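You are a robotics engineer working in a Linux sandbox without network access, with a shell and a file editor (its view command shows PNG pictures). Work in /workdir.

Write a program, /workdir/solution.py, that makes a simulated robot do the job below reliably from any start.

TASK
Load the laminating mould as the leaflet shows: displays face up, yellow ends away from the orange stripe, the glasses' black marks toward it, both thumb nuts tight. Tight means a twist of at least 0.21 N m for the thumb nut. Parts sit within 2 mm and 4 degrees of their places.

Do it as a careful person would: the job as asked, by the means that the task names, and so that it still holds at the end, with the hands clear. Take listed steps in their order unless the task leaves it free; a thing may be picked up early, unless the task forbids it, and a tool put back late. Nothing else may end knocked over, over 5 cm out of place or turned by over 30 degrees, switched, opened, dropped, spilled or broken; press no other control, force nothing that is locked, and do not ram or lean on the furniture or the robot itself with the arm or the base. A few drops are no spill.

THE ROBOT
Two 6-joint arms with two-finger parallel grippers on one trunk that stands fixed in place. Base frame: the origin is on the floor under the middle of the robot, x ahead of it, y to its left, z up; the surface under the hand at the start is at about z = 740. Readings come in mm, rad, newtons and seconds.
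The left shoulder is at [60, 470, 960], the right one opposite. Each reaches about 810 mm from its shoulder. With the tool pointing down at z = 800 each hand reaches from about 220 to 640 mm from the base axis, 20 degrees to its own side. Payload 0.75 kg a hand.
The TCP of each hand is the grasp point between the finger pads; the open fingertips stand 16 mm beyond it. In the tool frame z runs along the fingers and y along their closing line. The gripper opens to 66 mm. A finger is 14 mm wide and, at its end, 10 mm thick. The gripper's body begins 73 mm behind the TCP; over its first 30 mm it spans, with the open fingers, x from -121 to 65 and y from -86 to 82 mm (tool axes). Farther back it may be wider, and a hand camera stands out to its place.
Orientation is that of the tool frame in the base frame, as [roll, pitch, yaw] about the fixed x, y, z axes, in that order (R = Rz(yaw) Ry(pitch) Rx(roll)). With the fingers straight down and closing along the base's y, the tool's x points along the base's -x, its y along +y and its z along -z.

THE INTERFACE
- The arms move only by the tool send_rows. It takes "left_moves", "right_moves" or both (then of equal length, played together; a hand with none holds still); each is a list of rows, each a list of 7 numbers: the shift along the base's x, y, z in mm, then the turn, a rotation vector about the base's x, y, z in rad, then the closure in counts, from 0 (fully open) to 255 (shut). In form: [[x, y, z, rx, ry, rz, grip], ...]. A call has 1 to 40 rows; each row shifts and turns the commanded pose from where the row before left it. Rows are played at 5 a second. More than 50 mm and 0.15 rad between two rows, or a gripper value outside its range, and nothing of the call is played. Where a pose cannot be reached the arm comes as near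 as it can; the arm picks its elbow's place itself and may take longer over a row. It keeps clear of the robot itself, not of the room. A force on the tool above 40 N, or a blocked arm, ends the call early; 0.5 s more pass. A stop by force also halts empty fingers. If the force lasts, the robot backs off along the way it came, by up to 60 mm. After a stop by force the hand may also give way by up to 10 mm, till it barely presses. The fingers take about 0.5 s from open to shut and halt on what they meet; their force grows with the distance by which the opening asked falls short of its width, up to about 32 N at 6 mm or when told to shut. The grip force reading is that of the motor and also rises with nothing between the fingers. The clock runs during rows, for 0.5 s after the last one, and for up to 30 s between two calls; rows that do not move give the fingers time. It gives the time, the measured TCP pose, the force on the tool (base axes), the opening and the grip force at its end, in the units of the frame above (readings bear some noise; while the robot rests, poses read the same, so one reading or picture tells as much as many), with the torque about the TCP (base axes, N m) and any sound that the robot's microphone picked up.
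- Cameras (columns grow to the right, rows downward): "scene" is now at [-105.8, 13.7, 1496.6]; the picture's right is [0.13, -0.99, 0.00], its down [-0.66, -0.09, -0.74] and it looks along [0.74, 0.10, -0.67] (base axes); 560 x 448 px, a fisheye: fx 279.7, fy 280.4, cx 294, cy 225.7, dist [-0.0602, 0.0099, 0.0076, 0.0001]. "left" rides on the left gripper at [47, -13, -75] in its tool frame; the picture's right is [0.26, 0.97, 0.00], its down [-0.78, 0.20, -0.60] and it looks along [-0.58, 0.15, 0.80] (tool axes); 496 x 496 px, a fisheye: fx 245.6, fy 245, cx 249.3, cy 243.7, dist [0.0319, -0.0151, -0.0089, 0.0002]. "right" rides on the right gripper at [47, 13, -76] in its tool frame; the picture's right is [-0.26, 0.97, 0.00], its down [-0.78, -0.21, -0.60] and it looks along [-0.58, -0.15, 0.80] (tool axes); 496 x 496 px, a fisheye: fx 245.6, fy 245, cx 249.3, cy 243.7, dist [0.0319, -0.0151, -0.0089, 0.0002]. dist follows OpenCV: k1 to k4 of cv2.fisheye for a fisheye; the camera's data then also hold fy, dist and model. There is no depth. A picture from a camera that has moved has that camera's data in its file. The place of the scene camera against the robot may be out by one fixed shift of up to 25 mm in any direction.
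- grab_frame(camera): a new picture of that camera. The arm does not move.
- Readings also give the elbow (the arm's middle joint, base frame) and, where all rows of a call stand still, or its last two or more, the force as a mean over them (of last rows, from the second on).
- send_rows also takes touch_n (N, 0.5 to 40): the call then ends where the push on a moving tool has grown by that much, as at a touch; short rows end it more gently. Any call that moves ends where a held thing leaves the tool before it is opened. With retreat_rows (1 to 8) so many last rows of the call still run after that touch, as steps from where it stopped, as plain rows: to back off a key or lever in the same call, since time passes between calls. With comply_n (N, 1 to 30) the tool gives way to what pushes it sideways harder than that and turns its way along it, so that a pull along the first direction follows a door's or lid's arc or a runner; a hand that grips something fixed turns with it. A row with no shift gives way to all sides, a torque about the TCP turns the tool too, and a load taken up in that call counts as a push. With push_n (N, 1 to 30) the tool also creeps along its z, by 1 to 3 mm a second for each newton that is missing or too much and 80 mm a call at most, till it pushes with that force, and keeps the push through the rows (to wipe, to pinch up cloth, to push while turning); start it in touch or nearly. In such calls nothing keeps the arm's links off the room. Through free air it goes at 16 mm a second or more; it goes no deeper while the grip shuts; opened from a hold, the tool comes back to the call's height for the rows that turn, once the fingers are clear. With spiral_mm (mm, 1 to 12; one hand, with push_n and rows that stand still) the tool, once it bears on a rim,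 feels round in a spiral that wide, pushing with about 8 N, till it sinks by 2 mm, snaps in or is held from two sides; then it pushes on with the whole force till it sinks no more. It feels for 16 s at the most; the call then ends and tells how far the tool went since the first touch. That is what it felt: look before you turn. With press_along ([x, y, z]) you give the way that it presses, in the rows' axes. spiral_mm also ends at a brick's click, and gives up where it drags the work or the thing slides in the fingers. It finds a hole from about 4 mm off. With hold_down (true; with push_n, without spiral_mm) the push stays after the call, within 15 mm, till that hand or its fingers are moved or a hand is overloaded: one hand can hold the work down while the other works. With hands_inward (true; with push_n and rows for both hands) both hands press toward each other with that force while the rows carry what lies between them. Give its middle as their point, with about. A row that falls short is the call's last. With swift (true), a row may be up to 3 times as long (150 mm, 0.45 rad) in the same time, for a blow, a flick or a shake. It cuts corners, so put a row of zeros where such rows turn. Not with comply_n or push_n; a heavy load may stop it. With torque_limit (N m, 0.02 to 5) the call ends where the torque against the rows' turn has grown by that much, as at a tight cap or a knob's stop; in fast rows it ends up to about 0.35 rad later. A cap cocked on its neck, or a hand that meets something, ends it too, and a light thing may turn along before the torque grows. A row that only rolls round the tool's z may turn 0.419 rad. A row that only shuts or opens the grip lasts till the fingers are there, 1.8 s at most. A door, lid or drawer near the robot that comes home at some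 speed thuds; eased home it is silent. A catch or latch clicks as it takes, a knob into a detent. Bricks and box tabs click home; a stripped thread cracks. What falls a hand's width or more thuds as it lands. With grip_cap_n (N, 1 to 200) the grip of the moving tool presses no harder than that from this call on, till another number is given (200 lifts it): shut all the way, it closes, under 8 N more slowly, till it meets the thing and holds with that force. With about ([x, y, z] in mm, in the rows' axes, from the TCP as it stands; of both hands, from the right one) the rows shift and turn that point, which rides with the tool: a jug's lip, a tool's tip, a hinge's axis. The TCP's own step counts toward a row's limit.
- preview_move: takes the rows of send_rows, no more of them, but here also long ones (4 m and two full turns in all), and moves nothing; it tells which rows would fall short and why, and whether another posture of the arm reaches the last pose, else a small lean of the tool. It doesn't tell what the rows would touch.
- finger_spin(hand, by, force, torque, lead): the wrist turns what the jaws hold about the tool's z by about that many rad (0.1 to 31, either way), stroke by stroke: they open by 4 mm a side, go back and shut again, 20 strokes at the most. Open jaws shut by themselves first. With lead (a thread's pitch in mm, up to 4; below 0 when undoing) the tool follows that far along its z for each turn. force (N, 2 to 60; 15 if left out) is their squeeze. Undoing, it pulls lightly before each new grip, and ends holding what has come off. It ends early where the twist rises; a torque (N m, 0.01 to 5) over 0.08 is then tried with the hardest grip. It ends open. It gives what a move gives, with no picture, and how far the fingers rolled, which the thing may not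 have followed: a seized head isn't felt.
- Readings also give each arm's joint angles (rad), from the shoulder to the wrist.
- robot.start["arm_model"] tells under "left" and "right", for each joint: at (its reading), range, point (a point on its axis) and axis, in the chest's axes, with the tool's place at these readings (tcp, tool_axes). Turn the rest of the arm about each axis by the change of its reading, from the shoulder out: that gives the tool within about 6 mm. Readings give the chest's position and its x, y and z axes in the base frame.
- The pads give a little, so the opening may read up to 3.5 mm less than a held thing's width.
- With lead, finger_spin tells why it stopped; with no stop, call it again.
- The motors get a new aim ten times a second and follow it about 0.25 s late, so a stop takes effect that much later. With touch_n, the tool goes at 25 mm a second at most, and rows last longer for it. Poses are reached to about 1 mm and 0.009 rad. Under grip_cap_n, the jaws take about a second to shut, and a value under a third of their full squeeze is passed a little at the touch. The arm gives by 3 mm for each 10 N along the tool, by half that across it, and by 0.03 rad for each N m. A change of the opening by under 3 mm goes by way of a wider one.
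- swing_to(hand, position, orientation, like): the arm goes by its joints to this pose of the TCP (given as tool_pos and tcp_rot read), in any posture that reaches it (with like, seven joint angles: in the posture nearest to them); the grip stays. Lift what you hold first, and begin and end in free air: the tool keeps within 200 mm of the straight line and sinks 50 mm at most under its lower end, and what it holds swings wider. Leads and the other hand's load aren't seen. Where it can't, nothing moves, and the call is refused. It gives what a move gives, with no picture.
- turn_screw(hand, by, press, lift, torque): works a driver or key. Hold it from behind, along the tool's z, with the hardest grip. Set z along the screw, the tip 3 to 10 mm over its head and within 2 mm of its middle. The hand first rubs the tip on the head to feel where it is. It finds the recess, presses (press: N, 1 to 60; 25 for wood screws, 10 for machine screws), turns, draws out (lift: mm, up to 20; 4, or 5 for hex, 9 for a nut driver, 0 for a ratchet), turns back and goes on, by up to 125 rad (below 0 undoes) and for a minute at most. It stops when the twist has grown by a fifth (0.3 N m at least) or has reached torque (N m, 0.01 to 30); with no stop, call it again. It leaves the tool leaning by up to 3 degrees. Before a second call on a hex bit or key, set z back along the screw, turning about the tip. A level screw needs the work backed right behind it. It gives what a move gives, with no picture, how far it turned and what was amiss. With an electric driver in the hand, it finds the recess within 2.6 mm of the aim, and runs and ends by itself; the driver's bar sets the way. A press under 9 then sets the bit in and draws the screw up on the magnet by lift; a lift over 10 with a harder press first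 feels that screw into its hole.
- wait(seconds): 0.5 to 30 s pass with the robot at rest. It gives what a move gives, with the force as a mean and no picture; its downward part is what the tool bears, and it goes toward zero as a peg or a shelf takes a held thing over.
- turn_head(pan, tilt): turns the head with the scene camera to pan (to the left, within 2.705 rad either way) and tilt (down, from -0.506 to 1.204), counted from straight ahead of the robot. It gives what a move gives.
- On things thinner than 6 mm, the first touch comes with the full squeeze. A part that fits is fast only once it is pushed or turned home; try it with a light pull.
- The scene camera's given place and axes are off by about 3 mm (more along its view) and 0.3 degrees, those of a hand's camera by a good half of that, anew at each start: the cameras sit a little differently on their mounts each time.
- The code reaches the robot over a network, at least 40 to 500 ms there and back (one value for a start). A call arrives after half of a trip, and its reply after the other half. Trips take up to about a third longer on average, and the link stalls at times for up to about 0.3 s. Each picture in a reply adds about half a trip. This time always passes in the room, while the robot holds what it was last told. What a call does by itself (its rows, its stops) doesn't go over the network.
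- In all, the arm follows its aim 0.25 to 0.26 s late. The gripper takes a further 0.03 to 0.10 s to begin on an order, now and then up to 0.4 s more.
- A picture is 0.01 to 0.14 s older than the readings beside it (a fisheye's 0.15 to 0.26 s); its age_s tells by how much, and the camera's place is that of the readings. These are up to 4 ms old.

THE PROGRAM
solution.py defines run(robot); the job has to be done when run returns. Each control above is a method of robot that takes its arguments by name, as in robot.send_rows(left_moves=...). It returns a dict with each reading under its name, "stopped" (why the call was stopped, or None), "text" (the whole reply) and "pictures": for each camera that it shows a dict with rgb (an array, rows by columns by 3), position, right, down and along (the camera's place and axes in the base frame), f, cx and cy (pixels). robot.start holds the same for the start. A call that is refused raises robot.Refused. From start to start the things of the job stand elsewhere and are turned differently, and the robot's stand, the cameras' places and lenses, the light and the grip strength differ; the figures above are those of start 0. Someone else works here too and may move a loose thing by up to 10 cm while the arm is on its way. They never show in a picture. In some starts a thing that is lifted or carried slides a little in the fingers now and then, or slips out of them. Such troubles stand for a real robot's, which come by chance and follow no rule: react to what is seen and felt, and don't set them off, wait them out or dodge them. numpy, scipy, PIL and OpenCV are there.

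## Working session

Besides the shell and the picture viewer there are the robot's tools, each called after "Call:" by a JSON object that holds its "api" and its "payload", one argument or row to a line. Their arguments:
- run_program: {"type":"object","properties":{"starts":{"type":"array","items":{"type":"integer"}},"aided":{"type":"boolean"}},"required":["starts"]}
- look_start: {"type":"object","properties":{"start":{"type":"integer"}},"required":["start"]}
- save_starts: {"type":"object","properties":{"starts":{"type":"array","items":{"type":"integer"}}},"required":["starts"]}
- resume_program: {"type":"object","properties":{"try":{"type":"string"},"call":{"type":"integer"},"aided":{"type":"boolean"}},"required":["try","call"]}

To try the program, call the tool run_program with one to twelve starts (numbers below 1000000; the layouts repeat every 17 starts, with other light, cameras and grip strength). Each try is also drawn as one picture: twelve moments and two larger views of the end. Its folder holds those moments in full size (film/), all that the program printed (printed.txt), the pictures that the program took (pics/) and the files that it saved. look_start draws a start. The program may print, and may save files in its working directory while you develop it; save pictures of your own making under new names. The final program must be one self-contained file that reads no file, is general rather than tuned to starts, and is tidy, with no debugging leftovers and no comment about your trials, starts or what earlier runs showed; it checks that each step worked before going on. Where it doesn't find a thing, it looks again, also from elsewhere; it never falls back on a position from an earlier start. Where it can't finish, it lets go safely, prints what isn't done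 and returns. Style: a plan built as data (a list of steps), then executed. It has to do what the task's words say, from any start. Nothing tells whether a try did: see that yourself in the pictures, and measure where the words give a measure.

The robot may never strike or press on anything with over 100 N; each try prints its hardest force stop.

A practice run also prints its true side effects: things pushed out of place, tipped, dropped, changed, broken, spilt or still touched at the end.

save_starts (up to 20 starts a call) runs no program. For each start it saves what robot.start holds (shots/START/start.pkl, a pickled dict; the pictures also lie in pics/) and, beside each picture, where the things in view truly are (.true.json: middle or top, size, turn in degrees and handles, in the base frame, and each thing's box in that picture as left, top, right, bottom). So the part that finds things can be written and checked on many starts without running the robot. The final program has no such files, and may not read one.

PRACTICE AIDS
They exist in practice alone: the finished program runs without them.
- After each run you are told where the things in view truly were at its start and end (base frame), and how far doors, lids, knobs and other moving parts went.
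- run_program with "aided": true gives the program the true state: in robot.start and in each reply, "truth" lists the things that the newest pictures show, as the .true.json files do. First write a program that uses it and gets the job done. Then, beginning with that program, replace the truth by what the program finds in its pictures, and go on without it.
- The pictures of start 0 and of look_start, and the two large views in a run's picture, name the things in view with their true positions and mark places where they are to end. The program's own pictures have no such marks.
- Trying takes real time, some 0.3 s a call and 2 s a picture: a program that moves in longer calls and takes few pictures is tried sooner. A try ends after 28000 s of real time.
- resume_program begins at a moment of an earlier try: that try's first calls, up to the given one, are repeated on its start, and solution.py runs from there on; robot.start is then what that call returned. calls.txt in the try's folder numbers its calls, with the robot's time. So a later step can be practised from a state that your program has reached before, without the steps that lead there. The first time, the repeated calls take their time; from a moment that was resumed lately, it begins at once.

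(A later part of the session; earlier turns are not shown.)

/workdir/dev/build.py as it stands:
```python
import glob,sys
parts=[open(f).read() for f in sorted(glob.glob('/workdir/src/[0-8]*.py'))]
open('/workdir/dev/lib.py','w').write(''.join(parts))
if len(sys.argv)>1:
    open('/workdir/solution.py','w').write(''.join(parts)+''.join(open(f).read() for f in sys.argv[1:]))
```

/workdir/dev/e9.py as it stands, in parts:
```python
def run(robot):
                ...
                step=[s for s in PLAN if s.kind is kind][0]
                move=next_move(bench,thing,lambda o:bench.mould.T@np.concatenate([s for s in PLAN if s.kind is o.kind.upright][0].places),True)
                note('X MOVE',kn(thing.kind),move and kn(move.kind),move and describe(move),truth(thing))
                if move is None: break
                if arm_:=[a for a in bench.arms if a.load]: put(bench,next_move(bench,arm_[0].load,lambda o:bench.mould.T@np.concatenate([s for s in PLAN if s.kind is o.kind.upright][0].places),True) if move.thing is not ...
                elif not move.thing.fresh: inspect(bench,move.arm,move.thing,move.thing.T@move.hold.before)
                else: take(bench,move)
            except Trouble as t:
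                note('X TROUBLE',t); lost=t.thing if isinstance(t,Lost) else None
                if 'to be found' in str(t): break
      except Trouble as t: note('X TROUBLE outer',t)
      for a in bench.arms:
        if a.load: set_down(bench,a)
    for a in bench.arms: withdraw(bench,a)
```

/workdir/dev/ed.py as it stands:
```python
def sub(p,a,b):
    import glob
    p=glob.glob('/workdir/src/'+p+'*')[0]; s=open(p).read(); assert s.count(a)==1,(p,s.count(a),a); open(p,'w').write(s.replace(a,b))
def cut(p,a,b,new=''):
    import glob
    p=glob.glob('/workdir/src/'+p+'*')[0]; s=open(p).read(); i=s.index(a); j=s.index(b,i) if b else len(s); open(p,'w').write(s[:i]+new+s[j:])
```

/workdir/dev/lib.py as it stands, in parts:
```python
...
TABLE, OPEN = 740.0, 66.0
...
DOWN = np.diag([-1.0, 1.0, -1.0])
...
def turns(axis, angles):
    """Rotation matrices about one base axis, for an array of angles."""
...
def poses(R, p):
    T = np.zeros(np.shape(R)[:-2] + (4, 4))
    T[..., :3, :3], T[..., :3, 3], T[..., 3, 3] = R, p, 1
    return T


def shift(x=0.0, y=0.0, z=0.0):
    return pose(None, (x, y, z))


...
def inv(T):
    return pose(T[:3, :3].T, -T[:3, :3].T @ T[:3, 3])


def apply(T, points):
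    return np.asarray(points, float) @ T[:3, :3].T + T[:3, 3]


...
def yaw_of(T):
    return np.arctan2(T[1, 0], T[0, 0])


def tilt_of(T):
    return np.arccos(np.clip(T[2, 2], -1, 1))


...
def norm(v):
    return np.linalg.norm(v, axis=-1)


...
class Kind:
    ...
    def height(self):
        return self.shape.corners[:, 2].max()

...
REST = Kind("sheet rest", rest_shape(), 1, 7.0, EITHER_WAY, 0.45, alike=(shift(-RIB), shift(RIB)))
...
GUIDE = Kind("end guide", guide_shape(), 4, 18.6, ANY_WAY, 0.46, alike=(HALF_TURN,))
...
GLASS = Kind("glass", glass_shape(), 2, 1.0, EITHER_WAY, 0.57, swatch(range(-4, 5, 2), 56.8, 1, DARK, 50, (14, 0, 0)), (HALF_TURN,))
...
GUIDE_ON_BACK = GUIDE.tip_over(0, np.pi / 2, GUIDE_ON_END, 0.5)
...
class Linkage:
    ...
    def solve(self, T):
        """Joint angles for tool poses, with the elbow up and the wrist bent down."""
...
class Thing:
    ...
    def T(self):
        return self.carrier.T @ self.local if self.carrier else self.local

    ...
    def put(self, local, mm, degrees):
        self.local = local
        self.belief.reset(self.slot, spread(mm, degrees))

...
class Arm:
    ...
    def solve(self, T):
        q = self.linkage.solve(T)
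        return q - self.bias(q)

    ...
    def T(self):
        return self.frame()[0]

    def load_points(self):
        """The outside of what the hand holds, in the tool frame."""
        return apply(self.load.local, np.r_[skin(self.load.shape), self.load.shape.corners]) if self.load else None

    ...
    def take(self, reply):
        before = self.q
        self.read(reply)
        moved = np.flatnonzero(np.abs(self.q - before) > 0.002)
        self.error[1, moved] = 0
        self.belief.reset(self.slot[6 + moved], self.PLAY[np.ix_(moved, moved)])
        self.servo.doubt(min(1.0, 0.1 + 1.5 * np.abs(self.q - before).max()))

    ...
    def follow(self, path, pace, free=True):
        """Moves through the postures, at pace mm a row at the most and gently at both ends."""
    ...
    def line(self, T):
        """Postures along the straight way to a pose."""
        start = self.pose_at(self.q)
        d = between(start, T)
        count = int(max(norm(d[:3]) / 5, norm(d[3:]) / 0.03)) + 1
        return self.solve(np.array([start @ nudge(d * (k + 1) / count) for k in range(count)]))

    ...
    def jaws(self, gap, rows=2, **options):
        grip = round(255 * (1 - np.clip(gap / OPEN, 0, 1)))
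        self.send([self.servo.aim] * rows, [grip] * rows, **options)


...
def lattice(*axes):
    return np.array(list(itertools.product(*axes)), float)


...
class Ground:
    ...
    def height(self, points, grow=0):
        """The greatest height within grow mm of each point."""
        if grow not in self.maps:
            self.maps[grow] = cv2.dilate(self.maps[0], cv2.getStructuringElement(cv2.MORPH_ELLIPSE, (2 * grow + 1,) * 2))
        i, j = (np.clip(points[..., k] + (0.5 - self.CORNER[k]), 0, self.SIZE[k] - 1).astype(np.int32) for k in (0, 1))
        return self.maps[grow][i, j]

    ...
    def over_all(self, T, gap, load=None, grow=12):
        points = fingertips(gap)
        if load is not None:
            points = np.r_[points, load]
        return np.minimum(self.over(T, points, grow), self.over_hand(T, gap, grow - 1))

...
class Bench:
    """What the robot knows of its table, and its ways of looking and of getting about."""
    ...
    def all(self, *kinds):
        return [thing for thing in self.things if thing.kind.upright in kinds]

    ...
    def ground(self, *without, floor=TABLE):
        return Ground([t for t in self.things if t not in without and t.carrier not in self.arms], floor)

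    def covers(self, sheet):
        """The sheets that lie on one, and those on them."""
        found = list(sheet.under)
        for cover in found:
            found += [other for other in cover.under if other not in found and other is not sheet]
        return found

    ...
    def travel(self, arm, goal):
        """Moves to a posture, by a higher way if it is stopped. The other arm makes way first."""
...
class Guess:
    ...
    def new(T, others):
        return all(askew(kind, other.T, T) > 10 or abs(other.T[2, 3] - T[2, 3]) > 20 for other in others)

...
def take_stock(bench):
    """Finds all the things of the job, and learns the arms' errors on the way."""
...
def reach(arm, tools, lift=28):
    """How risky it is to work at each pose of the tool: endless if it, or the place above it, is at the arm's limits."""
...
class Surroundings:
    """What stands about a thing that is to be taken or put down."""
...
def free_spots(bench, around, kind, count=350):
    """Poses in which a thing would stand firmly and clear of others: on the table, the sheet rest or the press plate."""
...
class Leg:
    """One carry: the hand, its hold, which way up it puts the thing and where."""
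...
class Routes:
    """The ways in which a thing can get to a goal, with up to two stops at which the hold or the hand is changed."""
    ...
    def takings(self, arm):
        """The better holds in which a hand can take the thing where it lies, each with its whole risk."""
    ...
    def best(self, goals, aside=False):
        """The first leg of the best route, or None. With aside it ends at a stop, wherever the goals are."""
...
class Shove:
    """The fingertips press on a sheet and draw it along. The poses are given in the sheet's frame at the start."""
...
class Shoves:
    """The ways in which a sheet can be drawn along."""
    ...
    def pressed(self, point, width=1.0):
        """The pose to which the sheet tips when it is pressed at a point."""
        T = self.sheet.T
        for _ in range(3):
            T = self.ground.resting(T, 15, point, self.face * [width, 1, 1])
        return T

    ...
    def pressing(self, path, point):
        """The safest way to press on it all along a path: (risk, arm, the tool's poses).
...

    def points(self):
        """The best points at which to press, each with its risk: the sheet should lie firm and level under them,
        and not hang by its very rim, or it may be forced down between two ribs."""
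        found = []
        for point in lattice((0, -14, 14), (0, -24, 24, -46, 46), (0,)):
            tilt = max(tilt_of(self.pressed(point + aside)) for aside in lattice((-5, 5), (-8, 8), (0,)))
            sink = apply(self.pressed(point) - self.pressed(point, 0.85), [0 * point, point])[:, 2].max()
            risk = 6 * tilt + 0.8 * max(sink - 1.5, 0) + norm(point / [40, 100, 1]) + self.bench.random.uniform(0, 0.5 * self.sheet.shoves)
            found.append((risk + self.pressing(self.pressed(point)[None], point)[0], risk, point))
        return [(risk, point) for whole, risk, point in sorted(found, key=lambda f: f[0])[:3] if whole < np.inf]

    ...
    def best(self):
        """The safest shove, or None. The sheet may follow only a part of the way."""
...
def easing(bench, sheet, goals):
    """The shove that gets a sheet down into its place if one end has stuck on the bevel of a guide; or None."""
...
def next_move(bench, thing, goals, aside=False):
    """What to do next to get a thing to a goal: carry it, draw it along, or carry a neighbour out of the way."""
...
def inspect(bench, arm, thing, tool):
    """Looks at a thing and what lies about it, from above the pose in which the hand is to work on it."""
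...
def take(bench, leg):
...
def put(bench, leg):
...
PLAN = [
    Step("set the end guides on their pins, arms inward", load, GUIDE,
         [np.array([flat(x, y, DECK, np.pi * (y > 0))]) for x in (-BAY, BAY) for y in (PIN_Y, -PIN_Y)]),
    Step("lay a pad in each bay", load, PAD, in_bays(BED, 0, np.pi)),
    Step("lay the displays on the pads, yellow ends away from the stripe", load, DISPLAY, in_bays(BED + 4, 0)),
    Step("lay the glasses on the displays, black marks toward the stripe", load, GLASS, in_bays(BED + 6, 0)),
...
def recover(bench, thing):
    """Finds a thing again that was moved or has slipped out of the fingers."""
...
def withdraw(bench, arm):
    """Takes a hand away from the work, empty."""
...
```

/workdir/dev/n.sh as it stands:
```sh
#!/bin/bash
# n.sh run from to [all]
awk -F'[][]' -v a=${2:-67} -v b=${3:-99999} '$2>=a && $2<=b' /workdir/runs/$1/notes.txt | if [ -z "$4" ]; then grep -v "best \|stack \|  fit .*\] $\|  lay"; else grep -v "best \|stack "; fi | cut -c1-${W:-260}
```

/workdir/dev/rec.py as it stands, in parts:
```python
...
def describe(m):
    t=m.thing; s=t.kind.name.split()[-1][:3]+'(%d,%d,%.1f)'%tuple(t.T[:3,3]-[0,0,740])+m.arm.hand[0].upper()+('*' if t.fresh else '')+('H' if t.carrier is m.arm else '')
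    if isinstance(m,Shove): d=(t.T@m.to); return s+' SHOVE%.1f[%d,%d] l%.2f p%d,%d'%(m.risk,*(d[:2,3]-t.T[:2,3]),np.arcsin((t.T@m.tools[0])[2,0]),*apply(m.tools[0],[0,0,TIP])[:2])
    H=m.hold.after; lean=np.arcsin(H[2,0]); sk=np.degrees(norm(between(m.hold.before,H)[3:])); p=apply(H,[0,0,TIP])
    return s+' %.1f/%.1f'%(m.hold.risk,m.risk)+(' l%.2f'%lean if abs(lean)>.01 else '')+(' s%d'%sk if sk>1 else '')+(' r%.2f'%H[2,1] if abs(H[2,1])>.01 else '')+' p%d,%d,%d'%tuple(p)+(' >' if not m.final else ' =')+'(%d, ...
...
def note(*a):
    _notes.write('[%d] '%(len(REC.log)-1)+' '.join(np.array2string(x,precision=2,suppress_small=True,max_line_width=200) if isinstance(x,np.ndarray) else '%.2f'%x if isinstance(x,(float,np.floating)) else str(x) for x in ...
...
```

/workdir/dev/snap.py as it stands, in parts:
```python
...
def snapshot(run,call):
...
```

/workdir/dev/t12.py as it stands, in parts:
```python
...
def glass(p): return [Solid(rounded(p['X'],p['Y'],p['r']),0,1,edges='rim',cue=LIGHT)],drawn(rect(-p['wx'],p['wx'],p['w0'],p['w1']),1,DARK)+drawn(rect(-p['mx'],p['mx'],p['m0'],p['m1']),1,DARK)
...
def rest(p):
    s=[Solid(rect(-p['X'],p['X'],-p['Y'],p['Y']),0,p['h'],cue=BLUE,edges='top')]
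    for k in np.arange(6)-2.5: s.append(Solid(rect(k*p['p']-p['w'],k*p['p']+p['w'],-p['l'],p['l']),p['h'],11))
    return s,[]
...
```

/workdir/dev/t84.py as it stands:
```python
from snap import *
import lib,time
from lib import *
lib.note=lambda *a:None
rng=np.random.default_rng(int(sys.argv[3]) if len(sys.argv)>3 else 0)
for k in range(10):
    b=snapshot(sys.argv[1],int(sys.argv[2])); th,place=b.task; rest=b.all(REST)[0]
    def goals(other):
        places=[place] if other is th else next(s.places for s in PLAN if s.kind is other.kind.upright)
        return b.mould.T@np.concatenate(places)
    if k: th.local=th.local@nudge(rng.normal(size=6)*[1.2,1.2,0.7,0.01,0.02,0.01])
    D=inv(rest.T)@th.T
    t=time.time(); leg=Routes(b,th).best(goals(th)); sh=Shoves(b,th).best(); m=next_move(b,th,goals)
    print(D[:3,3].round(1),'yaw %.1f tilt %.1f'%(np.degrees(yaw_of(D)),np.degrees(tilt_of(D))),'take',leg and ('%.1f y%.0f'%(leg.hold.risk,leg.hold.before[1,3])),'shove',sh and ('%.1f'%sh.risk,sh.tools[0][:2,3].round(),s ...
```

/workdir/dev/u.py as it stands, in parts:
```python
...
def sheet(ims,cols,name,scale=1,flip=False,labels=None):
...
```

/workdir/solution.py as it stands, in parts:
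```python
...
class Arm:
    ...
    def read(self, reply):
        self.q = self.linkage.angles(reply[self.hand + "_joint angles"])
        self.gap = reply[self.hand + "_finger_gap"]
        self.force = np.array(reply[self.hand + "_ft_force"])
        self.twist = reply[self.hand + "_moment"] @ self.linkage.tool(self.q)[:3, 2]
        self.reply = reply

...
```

```bash
cd /workdir/dev; export OMP_NUM_THREADS=1 OPENBLAS_NUM_THREADS=1; cat > e12.py <<'EOF'

def _goals(bench): return lambda o:bench.mould.T@np.concatenate([s for s in PLAN if s.kind is o.kind.upright][0].places)
def _do(bench,move):
    note('X MOVE',move.thing.kind.upright.stances.index(move.thing.kind),describe(move))
    if move.thing.carrier in bench.arms: put(bench,move); return 'put'
    if not move.thing.fresh: inspect(bench,move.arm,move.thing,move.thing.T@(move.tools[0] if isinstance(move,Shove) else move.hold.before)); return 'look'
    (shove if isinstance(move,Shove) else take)(bench,move); return 'act'
def _aside(bench,thing,n=16):
    lost=None
    for _ in range(n):
        try:
            if lost:
                t,lost=lost,None; before=set(bench.things); recover(bench,t); new=[x for x in bench.things if x not in before]; note('X refound',new[0].kind.name,new[0].T[:3,3])
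                if t is thing: thing=new[0]
            held=[a.load for a in bench.arms if a.load]
            move=next_move(bench,(held+[thing])[0],_goals(bench),True)
            if move is None: note('X no move'); return thing
            if _do(bench,move)=='put' and move.thing is thing and not move.arm.load and not thing.kind.tipped: note('X done',thing.T[:3,3]); return thing
        except Trouble as t:
            note('X TROUBLE',t); lost=t.thing if isinstance(t,Lost) else None
    return thing
def _wedge(bench,glass):
    for c in bench.covers(glass)[::-1]: _aside(bench,c)
    Shoves.points=lambda s,_p=Shoves.points: [(0,np.zeros(3))] if not s.sheet.shoves and s.sheet is glass else _p(s)
    for _ in range(4):
        move=Shoves(bench,glass).best()
        if move is None or glass.shoves: break
        _do(bench,move)
    _aside(bench,glass,24)
def _tip(bench,thing,target):
    draw=bench.random.uniform; kind=target.upright
    arm=min(bench.arms,key=lambda a:norm(a.linkage.shoulder-thing.T[:3,3]))
    for _ in range(4):
        H=Routes(bench,thing).takings(arm); hold=H[int(np.argmin(H.risk))]
        if not thing.fresh: inspect(bench,arm,thing,thing.T@hold.before); continue
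        take(bench,Leg(0,thing,arm,hold,kind,thing.T,False))
        if arm.load: break
    around=Surroundings(bench,thing); spots=free_spots(bench,around,kind)
    spots=spots[(spots[:,2,3]<TABLE+1)&(spots[:,0,3]>340)&(spots[:,0,3]<560)&(around.ground.height(spots[:,:3,3],45)<=TABLE)]
    n=6000; R=turns(2,draw(-np.pi,np.pi,n))@turns(1,draw(-1.5,1.0,n))@DOWN@turns(2,draw(-np.pi,np.pi,n))
    tools=poses(R,spots[bench.random.integers(0,len(spots),n),:3,3]); tools[:,2,3]+=6-bench.ground().over_all(tools,OPEN,arm.load_points(),8)
    up=(tools@thing.local@inv(target.stance))[:,2,2]
    tool=tools[(up-(tools[:,2,3]-TABLE)/300-reach(arm,tools)/3).argmax()]
    bench.travel(arm,arm.solve(shift(z=30)@tool)); arm.follow(arm.line(tool),6); arm.jaws(OPEN,4)
    before=set(bench.things); recover(bench,thing)
    return [t for t in bench.things if t not in before][0]
def _guide(bench):
    global holds
    thing=min(bench.all(GUIDE),key=lambda t:min(norm(a.linkage.shoulder-t.T[:3,3]) for a in bench.arms))
    for _ in range(3):
        thing=_tip(bench,thing,GUIDE_ON_BACK); note('X tipped',GUIDE.stances.index(thing.kind),thing.T[:3,3])
        if thing.kind is GUIDE_ON_BACK: break
        thing=_aside(bench,thing)
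    all_holds=holds
    for pick in (lambda H:H.width<8, lambda H:(H.width>8)&(H.risk>=1.5)&(H.gap==36), lambda H:(H.gap==33)&(H.risk>1.9)):
        if thing.kind is not GUIDE_ON_BACK: break
        holds=lambda kind,plain=False: all_holds(kind,plain) if plain or kind is not GUIDE_ON_BACK else all_holds(kind)[pick(all_holds(kind))]
        try:
            for _ in range(8):
                move=Routes(bench,thing,righting=False).best(_goals(bench)(thing),True)
                if move is None: note('X none'); break
                if _do(bench,move)=='put' and not move.arm.load: note('X moved',thing.T[:3,3]); break
        except Trouble as t:
            note('X TROUBLE',t)
            if isinstance(t,Lost): before=set(bench.things); recover(bench,t.thing); thing=[t for t in bench.things if t not in before][0]
        holds=all_holds
    _aside(bench,thing)
def _run(robot):
    bench=Bench(robot); take_stock(bench); rest=bench.all(REST)[0]
    over=[g for g in bench.all(GLASS) if norm((inv(rest.T)@g.T)[:3,3]-[0,0,11])<16 and abs(np.sin(yaw_of(inv(rest.T)@g.T)))<0.1]
    try: _wedge(bench,over[0]) if over else _guide(bench)
    except Exception: note('X STOP',_tb.format_exc())
    for a in bench.arms: withdraw(bench,a)
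EOF
tail -22 rec.py; cat snap.log | tr '\n' ' '
```

```text
            s.flush(); r=getattr(s.robot,name)(**kw); s.log.append((name,kw,r)); s.recent=(s.recent+[r.get('truth') or []]*(name=='grab_frame'))[-4:]
            if r.get('stopped') or 'out of reach' in r.get('text','') or 'sound' in r.get('text',''): note('!!',name,r.get('stopped'),[l for l in r['text'].split('\n') if 'reach' in l or 'sound' in l])
            return r
        return call
_run=run
_notes=open('notes.txt','w')
REC=None
def note(*a):
    _notes.write('[%d] '%(len(REC.log)-1)+' '.join(np.array2string(x,precision=2,suppress_small=True,max_line_width=200) if isinstance(x,np.ndarray) else '%.2f'%x if isinstance(x,(float,np.floating)) else str(x) for x in a)+'\n'); _notes.flush()
_sight=Bench.sight
def _sight2(s,view,thing,least=0.5):
    out=_sight(s,view,thing,least); e=REC.log[-1]
    if e[0]=='grab_frame' and view.rgb is np.asarray(e[2]['pictures'][e[1]['camera']]['rgb']):
        e[2].update(cam=view.camera()[0],things=[(t.kind.name,t.T) for t in s.things if t.kind is not BOARD])
    return out
Bench.sight=_sight2
def run(robot):
    global REC
    REC=_Rec(robot)
    try: _run(REC)
    except Exception: print(_tb.format_exc()[-900:])
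    finally: REC.flush(); import resource; note('END cpu',_time.process_time(),'rss',resource.getrusage(0).ru_maxrss//1024)
```

```bash
cd /workdir/dev; export OMP_NUM_THREADS=1 OPENBLAS_NUM_THREADS=1; python build.py rec.py e12.py; python -c "
import ast;ast.parse(open('/workdir/solution.py').read())"; pgrep -af snap.py | cut -c1-80
```

```text
6200 xargs -P2 -L1 python snap.py
```

Call:
{"api": "run_program", "payload": {
  "starts": [110,109],
  "aided": true
}}

```text
start 110: the program ran to its end; ended at 300 s after 96 calls; force stops 0; side effects: none; picture: runs/033_start110/film.png
truly, at the start (base frame, mm): laminating mould middle [364.0, -91.0, 766.0], turned -87.0 degrees; end guide middle [635.0, -284.0, 751.0], turned 168.0 degrees; end guide middle [408.0, -378.0, 751.0], turned -141.0 degrees; end guide middle [444.0, -287.0, 751.0], turned -87.0 degrees; end guide middle [738.0, -338.0, 751.0], turned 15.0 degrees; silicone pad middle [617.0, 314.0, 749.0], turned -95.0 degrees; silicone pad middle [590.0, 220.0, 752.0], turned 101.0 degrees; bare display middle [668.0, 122.0, 741.0], turned 12.0 degrees; bare display middle [609.0, -127.0, 749.0], turned 117.0 degrees; cover glass middle [520.0, 172.0, 752.0], turned 121.0 degrees; cover glass middle [543.0, 57.0, 752.0], turned 93.0 degrees; press plate middle [356.0, 222.0, 759.0], turned 84.0 degrees; thumb nut middle [517.0, -276.0, 748.0], turned 90.0 degrees; thumb nut middle [378.0, -282.0, 748.0], turned 67.0 degrees; sheet rest middle [556.0, 55.0, 745.0], turned -90.0 degrees; zoom camera middle [505.0, -465.0, 744.0], turned -90.0 degrees
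truly, at the end (base frame, mm): laminating mould middle [364.0, -91.0, 766.0], turned -87.0 degrees; end guide middle [635.0, -284.0, 751.0], turned 168.0 degrees; end guide middle [408.0, -378.0, 751.0], turned -141.0 degrees; end guide middle [444.0, -287.0, 751.0], turned -87.0 degrees; end guide middle [738.0, -338.0, 751.0], turned 15.0 degrees; silicone pad middle [617.0, 314.0, 749.0], turned -95.0 degrees; silicone pad middle [591.0, 220.0, 752.0], turned 101.0 degrees; bare display middle [668.0, 122.0, 741.0], turned 12.0 degrees; bare display middle [609.0, -127.0, 749.0], turned 117.0 degrees; cover glass middle [520.0, 172.0, 752.0], turned 121.0 degrees; cover glass middle [548.0, 40.0, 752.0], turned 34.0 degrees; press plate middle [356.0, 222.0, 759.0], turned 84.0 degrees; thumb nut middle [517.0, -276.0, 748.0], turned 90.0 degrees; thumb nut middle [378.0, -282.0, 748.0], turned 67.0 degrees; battery cell middle [345.0, -570.0, 743.0], turned -90.0 degrees; battery cell middle [345.0, -505.0, 743.0], turned -84.0 degrees

start 109: the program ran to its end; ended at 484 s after 185 calls; force stops 0; side effects: none; picture: runs/033_start109/film.png
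truly, at the start (base frame, mm): laminating mould middle [390.0, 7.0, 766.0], turned -91.0 degrees; end guide middle [293.0, -204.0, 751.0], turned -85.0 degrees; end guide middle [702.0, -166.0, 751.0], turned -172.0 degrees; end guide middle [474.0, -275.0, 751.0], turned 1.0 degrees; end guide middle [368.0, -305.0, 751.0], turned 111.0 degrees; silicone pad middle [568.0, 398.0, 749.0], turned 124.0 degrees; silicone pad middle [592.0, 298.0, 753.0], turned -169.0 degrees; bare display middle [667.0, 109.0, 741.0], turned 179.0 degrees; bare display middle [564.0, 9.0, 754.0], turned -21.0 degrees; cover glass middle [547.0, 283.0, 754.0], turned -134.0 degrees; cover glass middle [544.0, -39.0, 752.0], turned 0.0 degrees; press plate middle [342.0, 270.0, 759.0], turned -84.0 degrees; thumb nut middle [590.0, -235.0, 748.0], turned -46.0 degrees; thumb nut middle [528.0, -223.0, 748.0], turned -90.0 degrees; sheet rest middle [552.0, 127.0, 745.0], turned -90.0 degrees; battery cell middle [345.0, -405.0, 743.0], turned -84.0 degrees
truly, at the end (base frame, mm): laminating mould middle [390.0, 7.0, 766.0], turned -91.0 degrees; end guide middle [293.0, -204.0, 751.0], turned -85.0 degrees; end guide middle [702.0, -166.0, 751.0], turned -172.0 degrees; end guide middle [474.0, -275.0, 751.0], turned 1.0 degrees; end guide middle [425.0, -341.0, 751.0], turned 175.0 degrees; silicone pad middle [568.0, 398.0, 749.0], turned 124.0 degrees; silicone pad middle [592.0, 298.0, 753.0], turned -169.0 degrees; bare display middle [667.0, 109.0, 741.0], turned 179.0 degrees; bare display middle [564.0, 9.0, 754.0], turned -21.0 degrees; cover glass middle [547.0, 283.0, 754.0], turned -134.0 degrees; cover glass middle [544.0, -39.0, 752.0], turned 0.0 degrees; press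 plate middle [342.0, 270.0, 759.0], turned -84.0 degrees; thumb nut middle [590.0, -235.0, 748.0], turned -46.0 degrees; thumb nut middle [528.0, -223.0, 748.0], turned -90.0 degrees; battery cell middle [345.0, -470.0, 743.0], turned -90.0 degrees; earpiece middle [425.0, -470.0, 743.0], turned -96.0 degrees
```

```bash
cd /workdir/dev; W=170 ./n.sh 033_start110 55 200 | grep -v "settled" | head -40; echo; W=170 ./n.sh 033_start109 55 300 | grep -v "settled\|lowered\| down " | head -70; cat snap.log | tr '\n' ' '
```

```text
[58]   fit mould share 0.64 sup 9 cost 0.18 [ 0.76  0.16 -0.21  0.02 -0.02  0.02] BAD
[64] X MOVE 0 gla(542,58,11.4)L SHOVE2.1[12,38] l-0.30 p-3,-5
[66] X MOVE 0 gla(542,59,11.5)L* SHOVE2.1[-12,38] l-0.30 p-3,-5
[72] pressed [-3.13 -0.94 -5.95  0.36 -0.27 -0.17] [0.8, -0.3, 0.9]
[73] drawn [-3.32 -2.71 -4.38  0.33 -0.63  0.12] [6.0, -4.8, -2.0]
[77] shoved [534.9   74.81 749.8 ]
[77] X MOVE 0 gla(534,74,9.8)L 2.8/7.3 l-0.45 s6 r-0.06 p0,-6,1 >(529,44,11)
[79] X MOVE 0 gla(535,74,9.8)L* 3.3/8.5 l-0.45 r-0.06 p0,-6,1 >(559,14,11)
[84] down 2.50 [-0.87 -0.54  0.74  0.31 -0.31 -0.29] [-3.0, 3.0, 3.6]
[85] closed 57.40 7.60 [-1.81 -0.17  0.35  0.18 -0.48 -0.21]
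[87] in hand 57.40 [ 0.26  2.09 -0.22 -0.01 -0.19 -0.67] 6.34
[87] X MOVE 0 gla(534,73,29.0)LH 0.0/5.8 l-0.45 r-0.06 p0,-8,5 >(545,42,11)
[91] lowered 1.50 [ 1.36 -1.03  2.2  -0.2  -0.01  0.19] 1.91 2.43 [-4.5, 2.7, 1.9]
[94] X done [546.16  43.22 751.38]
[96] END cpu 144.70 rss 389

[60]   fit mould share 0.47 sup 25 cost 2.62 [ 0.97  2.09  0.94  0.07 -0.02 -0.01] BAD
[75] closed 13.30 20.80 [-0.09  1.26 -2.36  0.04 -0.04  0.41]
[77] in hand 13.30 [-0.25 -0.17 -1.65 -0.14  0.12  0.34] 3.02
[86] on top [0.34 0.38 0.65 0.37 0.59] [ 514.86 -325.58  740.01]
[92] way up 1:0.17 2:0.63 3:0.33 4:0.54
[92] X tipped 2 [ 515.12 -324.82  739.92]
[92] X MOVE 2 gui(515,-324,-0.1)R 1.5/3.6 p-33,0,17 >(549,-302,0)
[94] X MOVE 2 gui(515,-324,-0.1)R* 1.5/3.6 p-33,0,17 >(499,-328,0)
[100] closed 6.50 21.10 [-0.39 -0.1   1.03  0.18 -0.14  0.15]
[102] in hand 6.50 [ 0.42  0.77 -0.05  2.67  0.05  0.12] 0.00
[102] X MOVE 2 gui(515,-324,23.2)RH 0.0/2.1 l0.05 p-33,0,17 >(542,-330,0)
[110] X moved [ 540.5  -331.82  739.94]
[110] X MOVE 2 gui(540,-331,-0.1)R 1.5/3.6 p33,0,17 >(544,-328,0)
[112] X MOVE 2 gui(541,-331,-0.1)R* 1.5/3.6 p33,0,17 >(552,-327,0)
[120] closed 21.00 20.70 [-0.95  0.6  -1.44 -0.16 -0.22 -0.08]
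[122] in hand 21.00 [-1.58 -0.12 -1.09  0.15  0.95  1.03] 0.00
[122] X MOVE 2 gui(540,-331,23.4)RH 0.0/2.1 l-0.02 p34,0,18 >(552,-332,0)
[130] X moved [ 551.99 -331.32  739.97]
[130] X MOVE 2 gui(551,-331,-0.0)R 1.9/4.0 l-0.60 p-13,0,10 >(549,-330,0)
[132] X MOVE 2 gui(552,-331,-0.0)R* 1.9/4.0 l-0.60 p2,0,10 >(564,-333,0)
[138] closed 20.90 21.40 [-1.23 -0.77 -1.34  0.31 -0.26 -0.28]
[140] in hand 20.90 [-1.   -0.01 -1.4  -0.83  0.32 -0.17] 0.00
[140] X MOVE 2 gui(552,-330,21.2)RH 0.0/2.1 l-0.59 r-0.01 p3,0,11 >(559,-330,0)
[148] X moved [ 558.26 -331.5   740.01]
[148] X MOVE 2 gui(558,-331,0.0)R 0.1/2.2 l-1.05 s119 p0,-7,38 >(466,-317,0)
[150] X MOVE 2 gui(558,-330,-0.0)R* 0.1/2.2 l-1.05 s119 p0,-7,38 >(475,-332,0)
[155] closed 21.10 21.10 [-0.32  1.01  0.74 -0.    0.18  0.11]
[157] in hand 21.10 [-0.21  0.38 -0.39 -0.16  0.   -0.53] 0.00
[157] X MOVE 1 gui(558,-293,39.0)RH 0.0/2.2 l-1.05 p0,-8,39 >(448,-348,0)
[165] X MOVE 1 gui(450,-350,0.0)R 0.1/2.1 l0.52 s89 p1,0,10 >(428,-333,0)
[167]   fit thumb nut share 0.86 sup 10 cost 0.06 [ 0.27 -0.1   0.04  0.   -0.01  0.02] BAD
[167] X MOVE 1 gui(450,-349,-0.0)R* 0.1/2.1 l0.52 s89 p1,0,10 >(437,-348,0)
[173] closed 13.20 21.00 [-0.78  0.24 -0.41 -0.01 -0.07  0.23]
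[175] in hand 13.20 [-0.57 -0.35 -0.71 -0.53 -0.95  0.56] 1.00
[175] X MOVE 0 gui(463,-342,94.7)RH 0.0/2.0 l0.54 p2,0,10 >(422,-348,0)
[183] X done [ 422.77 -348.74  740.05]
[185] END cpu 174.93 rss 392
saved 174 saved 238 saved 297 saved 220 saved 234 saved 282 saved 344 
```

```bash
cd /workdir/dev; export OMP_NUM_THREADS=1 OPENBLAS_NUM_THREADS=1; cat > e13.py <<'EOF'

def _wedge(bench,glass):
    for c in bench.covers(glass)[::-1]: _aside(bench,c)
    for _ in range(4):
        if glass.shoves: break
        way=glass.T[:3,1]*-np.sign(glass.T[0,1])
        path=np.array([shift(*(way*d*[1,1,0]))@glass.T for d in range(0,50,5)])
        risk,arm,tools=Shoves(bench,glass).pressing(path,np.zeros(3))
        _do(bench,Shove(risk,glass,arm,inv(glass.T)@shift(z=-5)@tools,inv(glass.T)@path[-1]))
    for _ in range(2): note('X rest',bench.all(REST)[0].T[:3,3])
    _aside(bench,glass,20)
    t=bench.all(REST)[0]; note('X rest',t.T[:3,3]); recover(bench,t); note('X rest',bench.all(REST)[0].T[:3,3])
EOF
python build.py rec.py e12.py e13.py
```

```text
(no output)
```

Call:
{"api": "run_program", "payload": {
  "starts": [110,93],
  "aided": true
}}

```text
start 110: the program ran to its end; ended at 334 s after 115 calls; force stops 0; side effects: none; picture: runs/034_start110/film.png
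truly, at the start (base frame, mm): laminating mould middle [364.0, -91.0, 766.0], turned -87.0 degrees; end guide middle [635.0, -284.0, 751.0], turned 168.0 degrees; end guide middle [408.0, -378.0, 751.0], turned -141.0 degrees; end guide middle [444.0, -287.0, 751.0], turned -87.0 degrees; end guide middle [738.0, -338.0, 751.0], turned 15.0 degrees; silicone pad middle [617.0, 314.0, 749.0], turned -95.0 degrees; silicone pad middle [590.0, 220.0, 752.0], turned 101.0 degrees; bare display middle [668.0, 122.0, 741.0], turned 12.0 degrees; bare display middle [609.0, -127.0, 749.0], turned 117.0 degrees; cover glass middle [520.0, 172.0, 752.0], turned 121.0 degrees; cover glass middle [543.0, 57.0, 752.0], turned 93.0 degrees; press plate middle [356.0, 222.0, 759.0], turned 84.0 degrees; thumb nut middle [517.0, -276.0, 748.0], turned 90.0 degrees; thumb nut middle [378.0, -282.0, 748.0], turned 67.0 degrees; sheet rest middle [556.0, 55.0, 745.0], turned -90.0 degrees; zoom camera middle [505.0, -465.0, 744.0], turned -90.0 degrees
truly, at the end (base frame, mm): laminating mould middle [364.0, -91.0, 766.0], turned -87.0 degrees; end guide middle [635.0, -284.0, 751.0], turned 168.0 degrees; end guide middle [408.0, -378.0, 751.0], turned -141.0 degrees; end guide middle [444.0, -287.0, 751.0], turned -87.0 degrees; end guide middle [738.0, -338.0, 751.0], turned 15.0 degrees; silicone pad middle [617.0, 314.0, 749.0], turned -95.0 degrees; silicone pad middle [591.0, 220.0, 752.0], turned 101.0 degrees; bare display middle [668.0, 122.0, 741.0], turned 12.0 degrees; bare display middle [609.0, -127.0, 749.0], turned 117.0 degrees; cover glass middle [520.0, 172.0, 752.0], turned 121.0 degrees; cover glass middle [529.0, 53.0, 752.0], turned 82.0 degrees;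 press plate middle [356.0, 222.0, 759.0], turned 84.0 degrees; thumb nut middle [517.0, -276.0, 748.0], turned 90.0 degrees; thumb nut middle [378.0, -282.0, 748.0], turned 67.0 degrees; battery cell middle [345.0, -570.0, 743.0], turned -90.0 degrees; battery cell middle [345.0, -505.0, 743.0], turned -84.0 degrees

start 93: the program ran to its end; ended at 371 s after 126 calls; force stops 0; side effects: none; picture: runs/034_start93/film.png
truly, at the start (base frame, mm): laminating mould middle [364.0, -91.0, 766.0], turned -87.0 degrees; end guide middle [635.0, -284.0, 751.0], turned 168.0 degrees; end guide middle [408.0, -378.0, 751.0], turned -141.0 degrees; end guide middle [444.0, -287.0, 751.0], turned -87.0 degrees; end guide middle [738.0, -338.0, 751.0], turned 15.0 degrees; silicone pad middle [617.0, 314.0, 749.0], turned -95.0 degrees; silicone pad middle [590.0, 220.0, 752.0], turned 101.0 degrees; bare display middle [668.0, 122.0, 741.0], turned 12.0 degrees; bare display middle [609.0, -127.0, 749.0], turned 117.0 degrees; cover glass middle [520.0, 172.0, 752.0], turned 121.0 degrees; cover glass middle [543.0, 57.0, 752.0], turned 93.0 degrees; press plate middle [356.0, 222.0, 759.0], turned 84.0 degrees; thumb nut middle [517.0, -276.0, 748.0], turned 90.0 degrees; thumb nut middle [378.0, -282.0, 748.0], turned 67.0 degrees; sheet rest middle [556.0, 55.0, 745.0], turned -90.0 degrees; zoom camera middle [505.0, -465.0, 744.0], turned -90.0 degrees
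truly, at the end (base frame, mm): laminating mould middle [364.0, -91.0, 766.0], turned -87.0 degrees; end guide middle [635.0, -284.0, 751.0], turned 168.0 degrees; end guide middle [408.0, -378.0, 751.0], turned -141.0 degrees; end guide middle [444.0, -287.0, 751.0], turned -87.0 degrees; end guide middle [738.0, -338.0, 751.0], turned 15.0 degrees; silicone pad middle [617.0, 314.0, 749.0], turned -95.0 degrees; silicone pad middle [591.0, 219.0, 752.0], turned 101.0 degrees; bare display middle [668.0, 122.0, 741.0], turned 12.0 degrees; bare display middle [609.0, -128.0, 749.0], turned 117.0 degrees; cover glass middle [520.0, 171.0, 752.0], turned 121.0 degrees; cover glass middle [523.0, 51.0, 752.0], turned 104.0 degrees; press plate middle [356.0, 222.0, 759.0], turned 84.0 degrees; thumb nut middle [517.0, -276.0, 748.0], turned 90.0 degrees; thumb nut middle [378.0, -282.0, 748.0], turned 67.0 degrees; battery cell middle [345.0, -570.0, 743.0], turned -90.0 degrees; battery cell middle [345.0, -505.0, 743.0], turned -84.0 degrees
```

```bash
cd /workdir/dev; for s in 110 93; do W=170 ./n.sh 034_start$s 62 200 | grep -v "settled" | head -40;  grep "best sheet" ../runs/034_start$s/notes.txt | cut -c1-150; echo; done; cat snap.log | tr '\n' ' '
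```

```text
[65] X MOVE 0 gla(542,58,11.3)L SHOVE0.2[-44,-2] l-0.30 p-4,-4
[67] X MOVE 0 gla(542,58,11.5)L* SHOVE0.2[-44,-2] l-0.30 p-4,-4
[71] pressed [-6.98 -0.33 -8.59  0.11 -0.92  0.27] [-1.9, 1.3, 7.6]
[72] drawn [-8.66  8.3  -5.22 -0.38 -1.51 -0.26] [7.6, -4.1, 1.2]
[76] shoved [513.64  59.22 749.31]
[76] X rest [555.52  56.96 740.04]
[76] X rest [555.52  56.96 740.04]
[76] X MOVE 0 gla(513,59,9.3)L SHOVE4.1[-38,12] l-0.30 p13,-6
[78] X MOVE 0 gla(513,59,8.5)L* 3.1/9.5 r-0.12 p0,32,-3 >(536,55,11)
[82] down 5.00 [-0.72 -0.32  3.45  0.14 -0.09 -0.17] [-7.5, 6.1, 4.0]
[83] closed 56.90 9.30 [-1.17 -0.25  4.03  0.15 -0.25 -0.14]
[85] in hand 56.60 [ 0.85  1.03  4.03 -0.19 -0.48 -0.47] 6.33
[85] X MOVE 0 gla(514,59,28.8)LH 0.0/5.5 r-0.13 p-1,30,4 >(526,57,11)
[89] lowered 5.14 [-1.79 -0.58  0.94 -0.08  0.21  0.06] 1.95 1.13 [-7.2, 5.9, 2.2]
[92] X done [527.49  55.42 751.92]
[92] X rest [554.71  57.16 740.01]
[113] X rest [553.9   57.01 739.96]
[115] END cpu 136.72 rss 387
[65] best sheet rest 0 0.74 [555.74  57.29 740.07] [0.74 0.55 0.73 0.74]
[113] best sheet rest 0 0.79 [553.92  57.13 739.95] [0.79 0.79 0.79 0.79]

[63] X MOVE 0 gla(541,58,11.3)L SHOVE0.2[-44,-2] l-0.30 p-4,-4
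[65] X MOVE 0 gla(541,58,11.5)L* SHOVE0.2[-44,-2] l-0.30 p-4,-4
[71] pressed [-6.31 -0.15 -8.46 -0.   -0.75 -0.03] [-6.5, 5.9, 7.8]
[72] drawn [-6.77  7.09 -5.76 -0.57 -1.06 -0.49] [7.3, -4.6, 1.5]
[76] shoved [510.9   58.16 749.02]
[76] X rest [554.22  56.81 740.02]
[76] X rest [554.22  56.81 740.02]
[76] X MOVE 0 gla(510,58,9.0)L 4.1/8.6 l-0.30 r-0.06 p0,13,0 >(529,44,11)
[78] X MOVE 0 gla(511,58,8.5)L* 3.0/9.5 r0.12 p0,32,-3 >(533,54,10)
[82] down 5.00 [ 1.88  0.8  -2.17 -0.25  0.39 -0.02] [-6.2, 6.3, 1.6]
[83] closed 45.40 8.30 [ 6.18 -4.3  -0.95  0.15  0.48 -0.46]
[85] X TROUBLE the fingers missed the glass
[85] X MOVE 0 gla(511,58,8.4)L SHOVE4.0[12,38] l-0.30 p0,-6
[87] X MOVE 0 gla(509,59,8.2)L* 3.9/9.9 r-0.12 p0,32,-3 >(521,62,10)
[92] down 6.00 [ 0.41  0.13  3.55 -0.19  0.08 -0.05] [-7.1, 6.7, 6.1]
[93] closed 57.50 8.50 [ 0.14  0.51  3.8  -0.25 -0.03  0.28]
[95] in hand 57.00 [ 0.07  0.2   3.78 -1.8   0.36 -0.99] 6.17
[95] X MOVE 0 gla(508,59,27.3)LH 0.0/6.0 l0.03 r-0.11 p0,32,4 >(520,53,10)
[99] lowered 1.50 [-0.3  -0.06  0.82  0.01  0.2  -0.22] 0.57 0.93 [-6.6, 6.4, 1.5]
[102] X done [521.22  53.05 752.3 ]
[102] X rest [554.49  56.39 739.9 ]
[124] X rest [554.89  56.98 740.07]
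[126] END cpu 146.17 rss 388
[63] best sheet rest 0 0.79 [554.66  56.61 740.07] [0.79 0.79 0.78 0.46]
[124] best sheet rest 0 0.79 [554.67  56.92 740.02] [0.79 0.73 0.71 0.48]

saved 174 saved 238 saved 297 saved 220 saved 234 saved 282 saved 344 saved 198 saved 270 saved 323 saved 335 saved 181 saved 254 saved 275 saved 301 saved 314 saved 172 saved 223 saved 265 
```

```bash
cd /workdir/dev; export OMP_NUM_THREADS=1 OPENBLAS_NUM_THREADS=1; pkill xargs; pkill -f snap.py; python build.py; cat > t85.py <<'EOF'
import sys,importlib
sys.modules['lib']=importlib.import_module(sys.argv[1])
from snap import *
import lib,time,os
from lib import *
lib.note=lambda *a:None
for line in open('shoves.txt'):
    run,calls=line.split()
    for c in calls.split(','):
        if not os.path.exists(f'../cache/s_{run}_{c}.pkl'): continue
        b=snapshot(run,int(c)); thing,place=b.task
        def goals(other):
            places=[place] if other is thing else next(s.places for s in PLAN if s.kind is other.kind.upright)
            return b.mould.T@np.concatenate(places)
        first=([o for o in [thing]+b.covers(thing) if not o.under]+[thing])[0]
        m=easing(b,first,goals(first)) or next_move(b,first,goals,first is not thing)
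        print(run[9:],c,m and lib.describe(m),flush=True)
EOF
(python t85.py lib_old > o.txt 2>&1 &); python t85.py lib > n.txt 2>&1; sleep 15; paste -d'\n' o.txt n.txt | cut -c1-100 | uniq -c
```

```text
      2 95 220 pad(360,-10,27.4)R SHOVE0.1[0,0] l-0.30 p2,46
      2 95 234 dis(594,165,8.5)L 4.2/5.3 l-0.60 p0,-5,3 =(354,84,28)
      2 95 282 dis(593,8,7.7)R 3.5/5.6 l-0.87 s6 p0,4,5 =(360,-11,28)
      2 95 344 gla(637,262,-0.2)L SHOVE3.5[6,19] l-0.30 p-6,2
      2 96 174 pad(366,86,27.1)L SHOVE0.0[0,0] l-0.30 p-6,41
      2 96 238 gla(610,34,10.1)L SHOVE5.1[-90,0] l-0.60 p-19,20
      2 96 297 dis(367,-10,29.7)R SHOVE0.1[0,0] l-0.30 p-4,44
      2 97 198 gla(585,57,13.4)L SHOVE2.7[-76,24] l-0.45 p5,43
      2 97 270 gla(508,82,7.1)L SHOVE3.5[39,0] l-0.30 p5,-4
      2 97 323 gla(657,-91,2.2)R SHOVE17.0[9,-28] l-0.60 p9,43
      1 97 335 gla(660,-158,2.1)R SHOVE4.3[-99,-1] l-0.45 p8,20
      1 97 335 gla(660,-158,2.1)R SHOVE4.6[-99,-1] l-0.45 p-5,20
      2 99 181 pad(625,193,6.3)L SHOVE5.0[-94,-129] l-0.30 p8,-21
      2 99 254 dis(571,-80,11.9)R SHOVE3.2[-76,105] l-0.45 p5,1
      2 99 275 dis(513,-45,8.7)R SHOVE2.6[-2,19] l-0.45 p19,28
      2 99 301 dis(510,-35,8.3)R 2.6/2.7 r0.06 p0,-20,-1 =(367,-123,28)
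      1 99 314 dis(522,-25,9.6)R SHOVE3.7[-16,11] l-0.45 p19,4
      1 99 314 dis(522,-25,9.6)R SHOVE3.8[-16,11] l-0.45 p19,4
      2 104 172 pad(640,304,6.6)L SHOVE3.5[3,79] l0.30 p9,3
      2 104 223 dis(607,6,10.2)R SHOVE4.2[-79,3] l-0.60 p-13,-18
      2 104 265 dis(354,-24,29.7)R SHOVE0.1[0,0] l-0.30 p-3,45
      2 100 190 dis(605,-25,11.9)R SHOVE3.8[-88,-121] l-0.60 p-8,24
      1 100 240 dis(657,161,5.9)L SHOVE4.5[-76,24] l0.45 p-11,-5
      1 100 240 dis(657,161,5.9)L SHOVE8.1[-79,6] l0.45 p2,40
```

```bash
cd /workdir/dev; export OMP_NUM_THREADS=1 OPENBLAS_NUM_THREADS=1; cat > p.py <<'EOF'
from ed import *
cut('74','    def points(self):','            found.append((risk + self.pressing','''    def wedging(self, point):
        """How deep the sheet may be forced down between two ribs, if it hangs on them by its very rims."""
        flanks = [self.ground.height(apply(self.sheet.T, lattice((x,), range(-55, 56, 5), (0,))), 3).max() for x in (-29, 29)]
        whole, narrower = (apply(self.pressed(point, width), [0 * point, point])[:, 2] for width in (1, 0.85))
        return (np.minimum(whole, min(flanks)) - narrower).max()

    def points(self):
        """The best points at which to press, each with its risk: the sheet should lie firm and level under them."""
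        found = []
        for point in lattice((0, -14, 14), (0, -24, 24, -46, 46), (0,)):
            tilt = max(tilt_of(self.pressed(point + aside)) for aside in lattice((-5, 5), (-8, 8), (0,)))
            risk = 6 * tilt + norm(point / [40, 100, 1]) + self.bench.random.uniform(0, 0.5 * self.sheet.shoves)
            risk += 0.8 * max(self.wedging(point) - 1.5, 0)
''')
EOF
python p.py; python build.py; (python t85.py lib > n.txt 2>&1 &) ; python t84.py 031_93 291; while pgrep -f t85.py >/dev/null; do sleep 3; done; diff o.txt n.txt
```

```text
[ 1.9 12.9 11.5] yaw 2.7 tilt 0.3 take 1.7 y1 shove ('3.8', array([-1., -2.]), array([39., 10., -1.])) -> Leg True 12.6s
[ 2.1 12.8 11.9] yaw 2.9 tilt 0.9 take 1.7 y1 shove ('3.7', array([14., -2.]), array([50., 32., -2.])) -> Leg True 11.6s
[ 3.4 14.1 11. ] yaw 2.8 tilt 1.3 take 3.5 y-2 shove ('3.6', array([-1., -2.]), array([50., 33., -1.])) -> Leg True 20.4s
[-0.9 12.5 10.6] yaw 2.6 tilt 1.1 take 4.4 y1 shove ('3.7', array([13., 43.]), array([-30.,  -0.,   6.])) -> Shove True 15.4s
[ 2.4 14.2 11.4] yaw 2.9 tilt 1.2 take 2.6 y1 shove ('3.2', array([14., -2.]), array([50., 32., -2.])) -> Leg True 19.6s
[ 3.  13.1 11. ] yaw 2.9 tilt 1.1 take 3.3 y1 shove ('3.6', array([-1., -2.]), array([50., 32., -1.])) -> Leg True 20.0s
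[ 0.7 12.6 11.4] yaw 2.9 tilt 0.2 take 1.7 y1 shove ('4.3', array([-1., -1.]), array([40., -2., -0.])) -> Leg True 12.2s
[ 1.1 12.7 12. ] yaw 3.6 tilt 1.9 take 2.3 y1 shove ('3.8', array([-0., -1.]), array([39., 10., -2.])) -> Leg True 12.0s
[ 3.5 13.9 11.7] yaw 3.8 tilt 1.4 take 2.2 y-2 shove ('3.5', array([-1., -2.]), array([51., 32.,  0.])) -> Leg True 12.1s
[ 4.  14.6 11.8] yaw 3.1 tilt 0.9 take 1.5 y-2 shove ('3.5', array([-1., -2.]), array([51., 32., -1.])) -> Leg True 11.9s
11c11
< 97 335 gla(660,-158,2.1)R SHOVE4.3[-99,-1] l-0.45 p8,20
---
> 97 335 gla(660,-158,2.1)R SHOVE4.2[-99,-1] l-0.45 p-5,20
16c16
< 99 314 dis(522,-25,9.6)R SHOVE3.7[-16,11] l-0.45 p19,4
---
> 99 314 dis(522,-25,9.6)R SHOVE3.8[-16,11] l-0.45 p19,4
```

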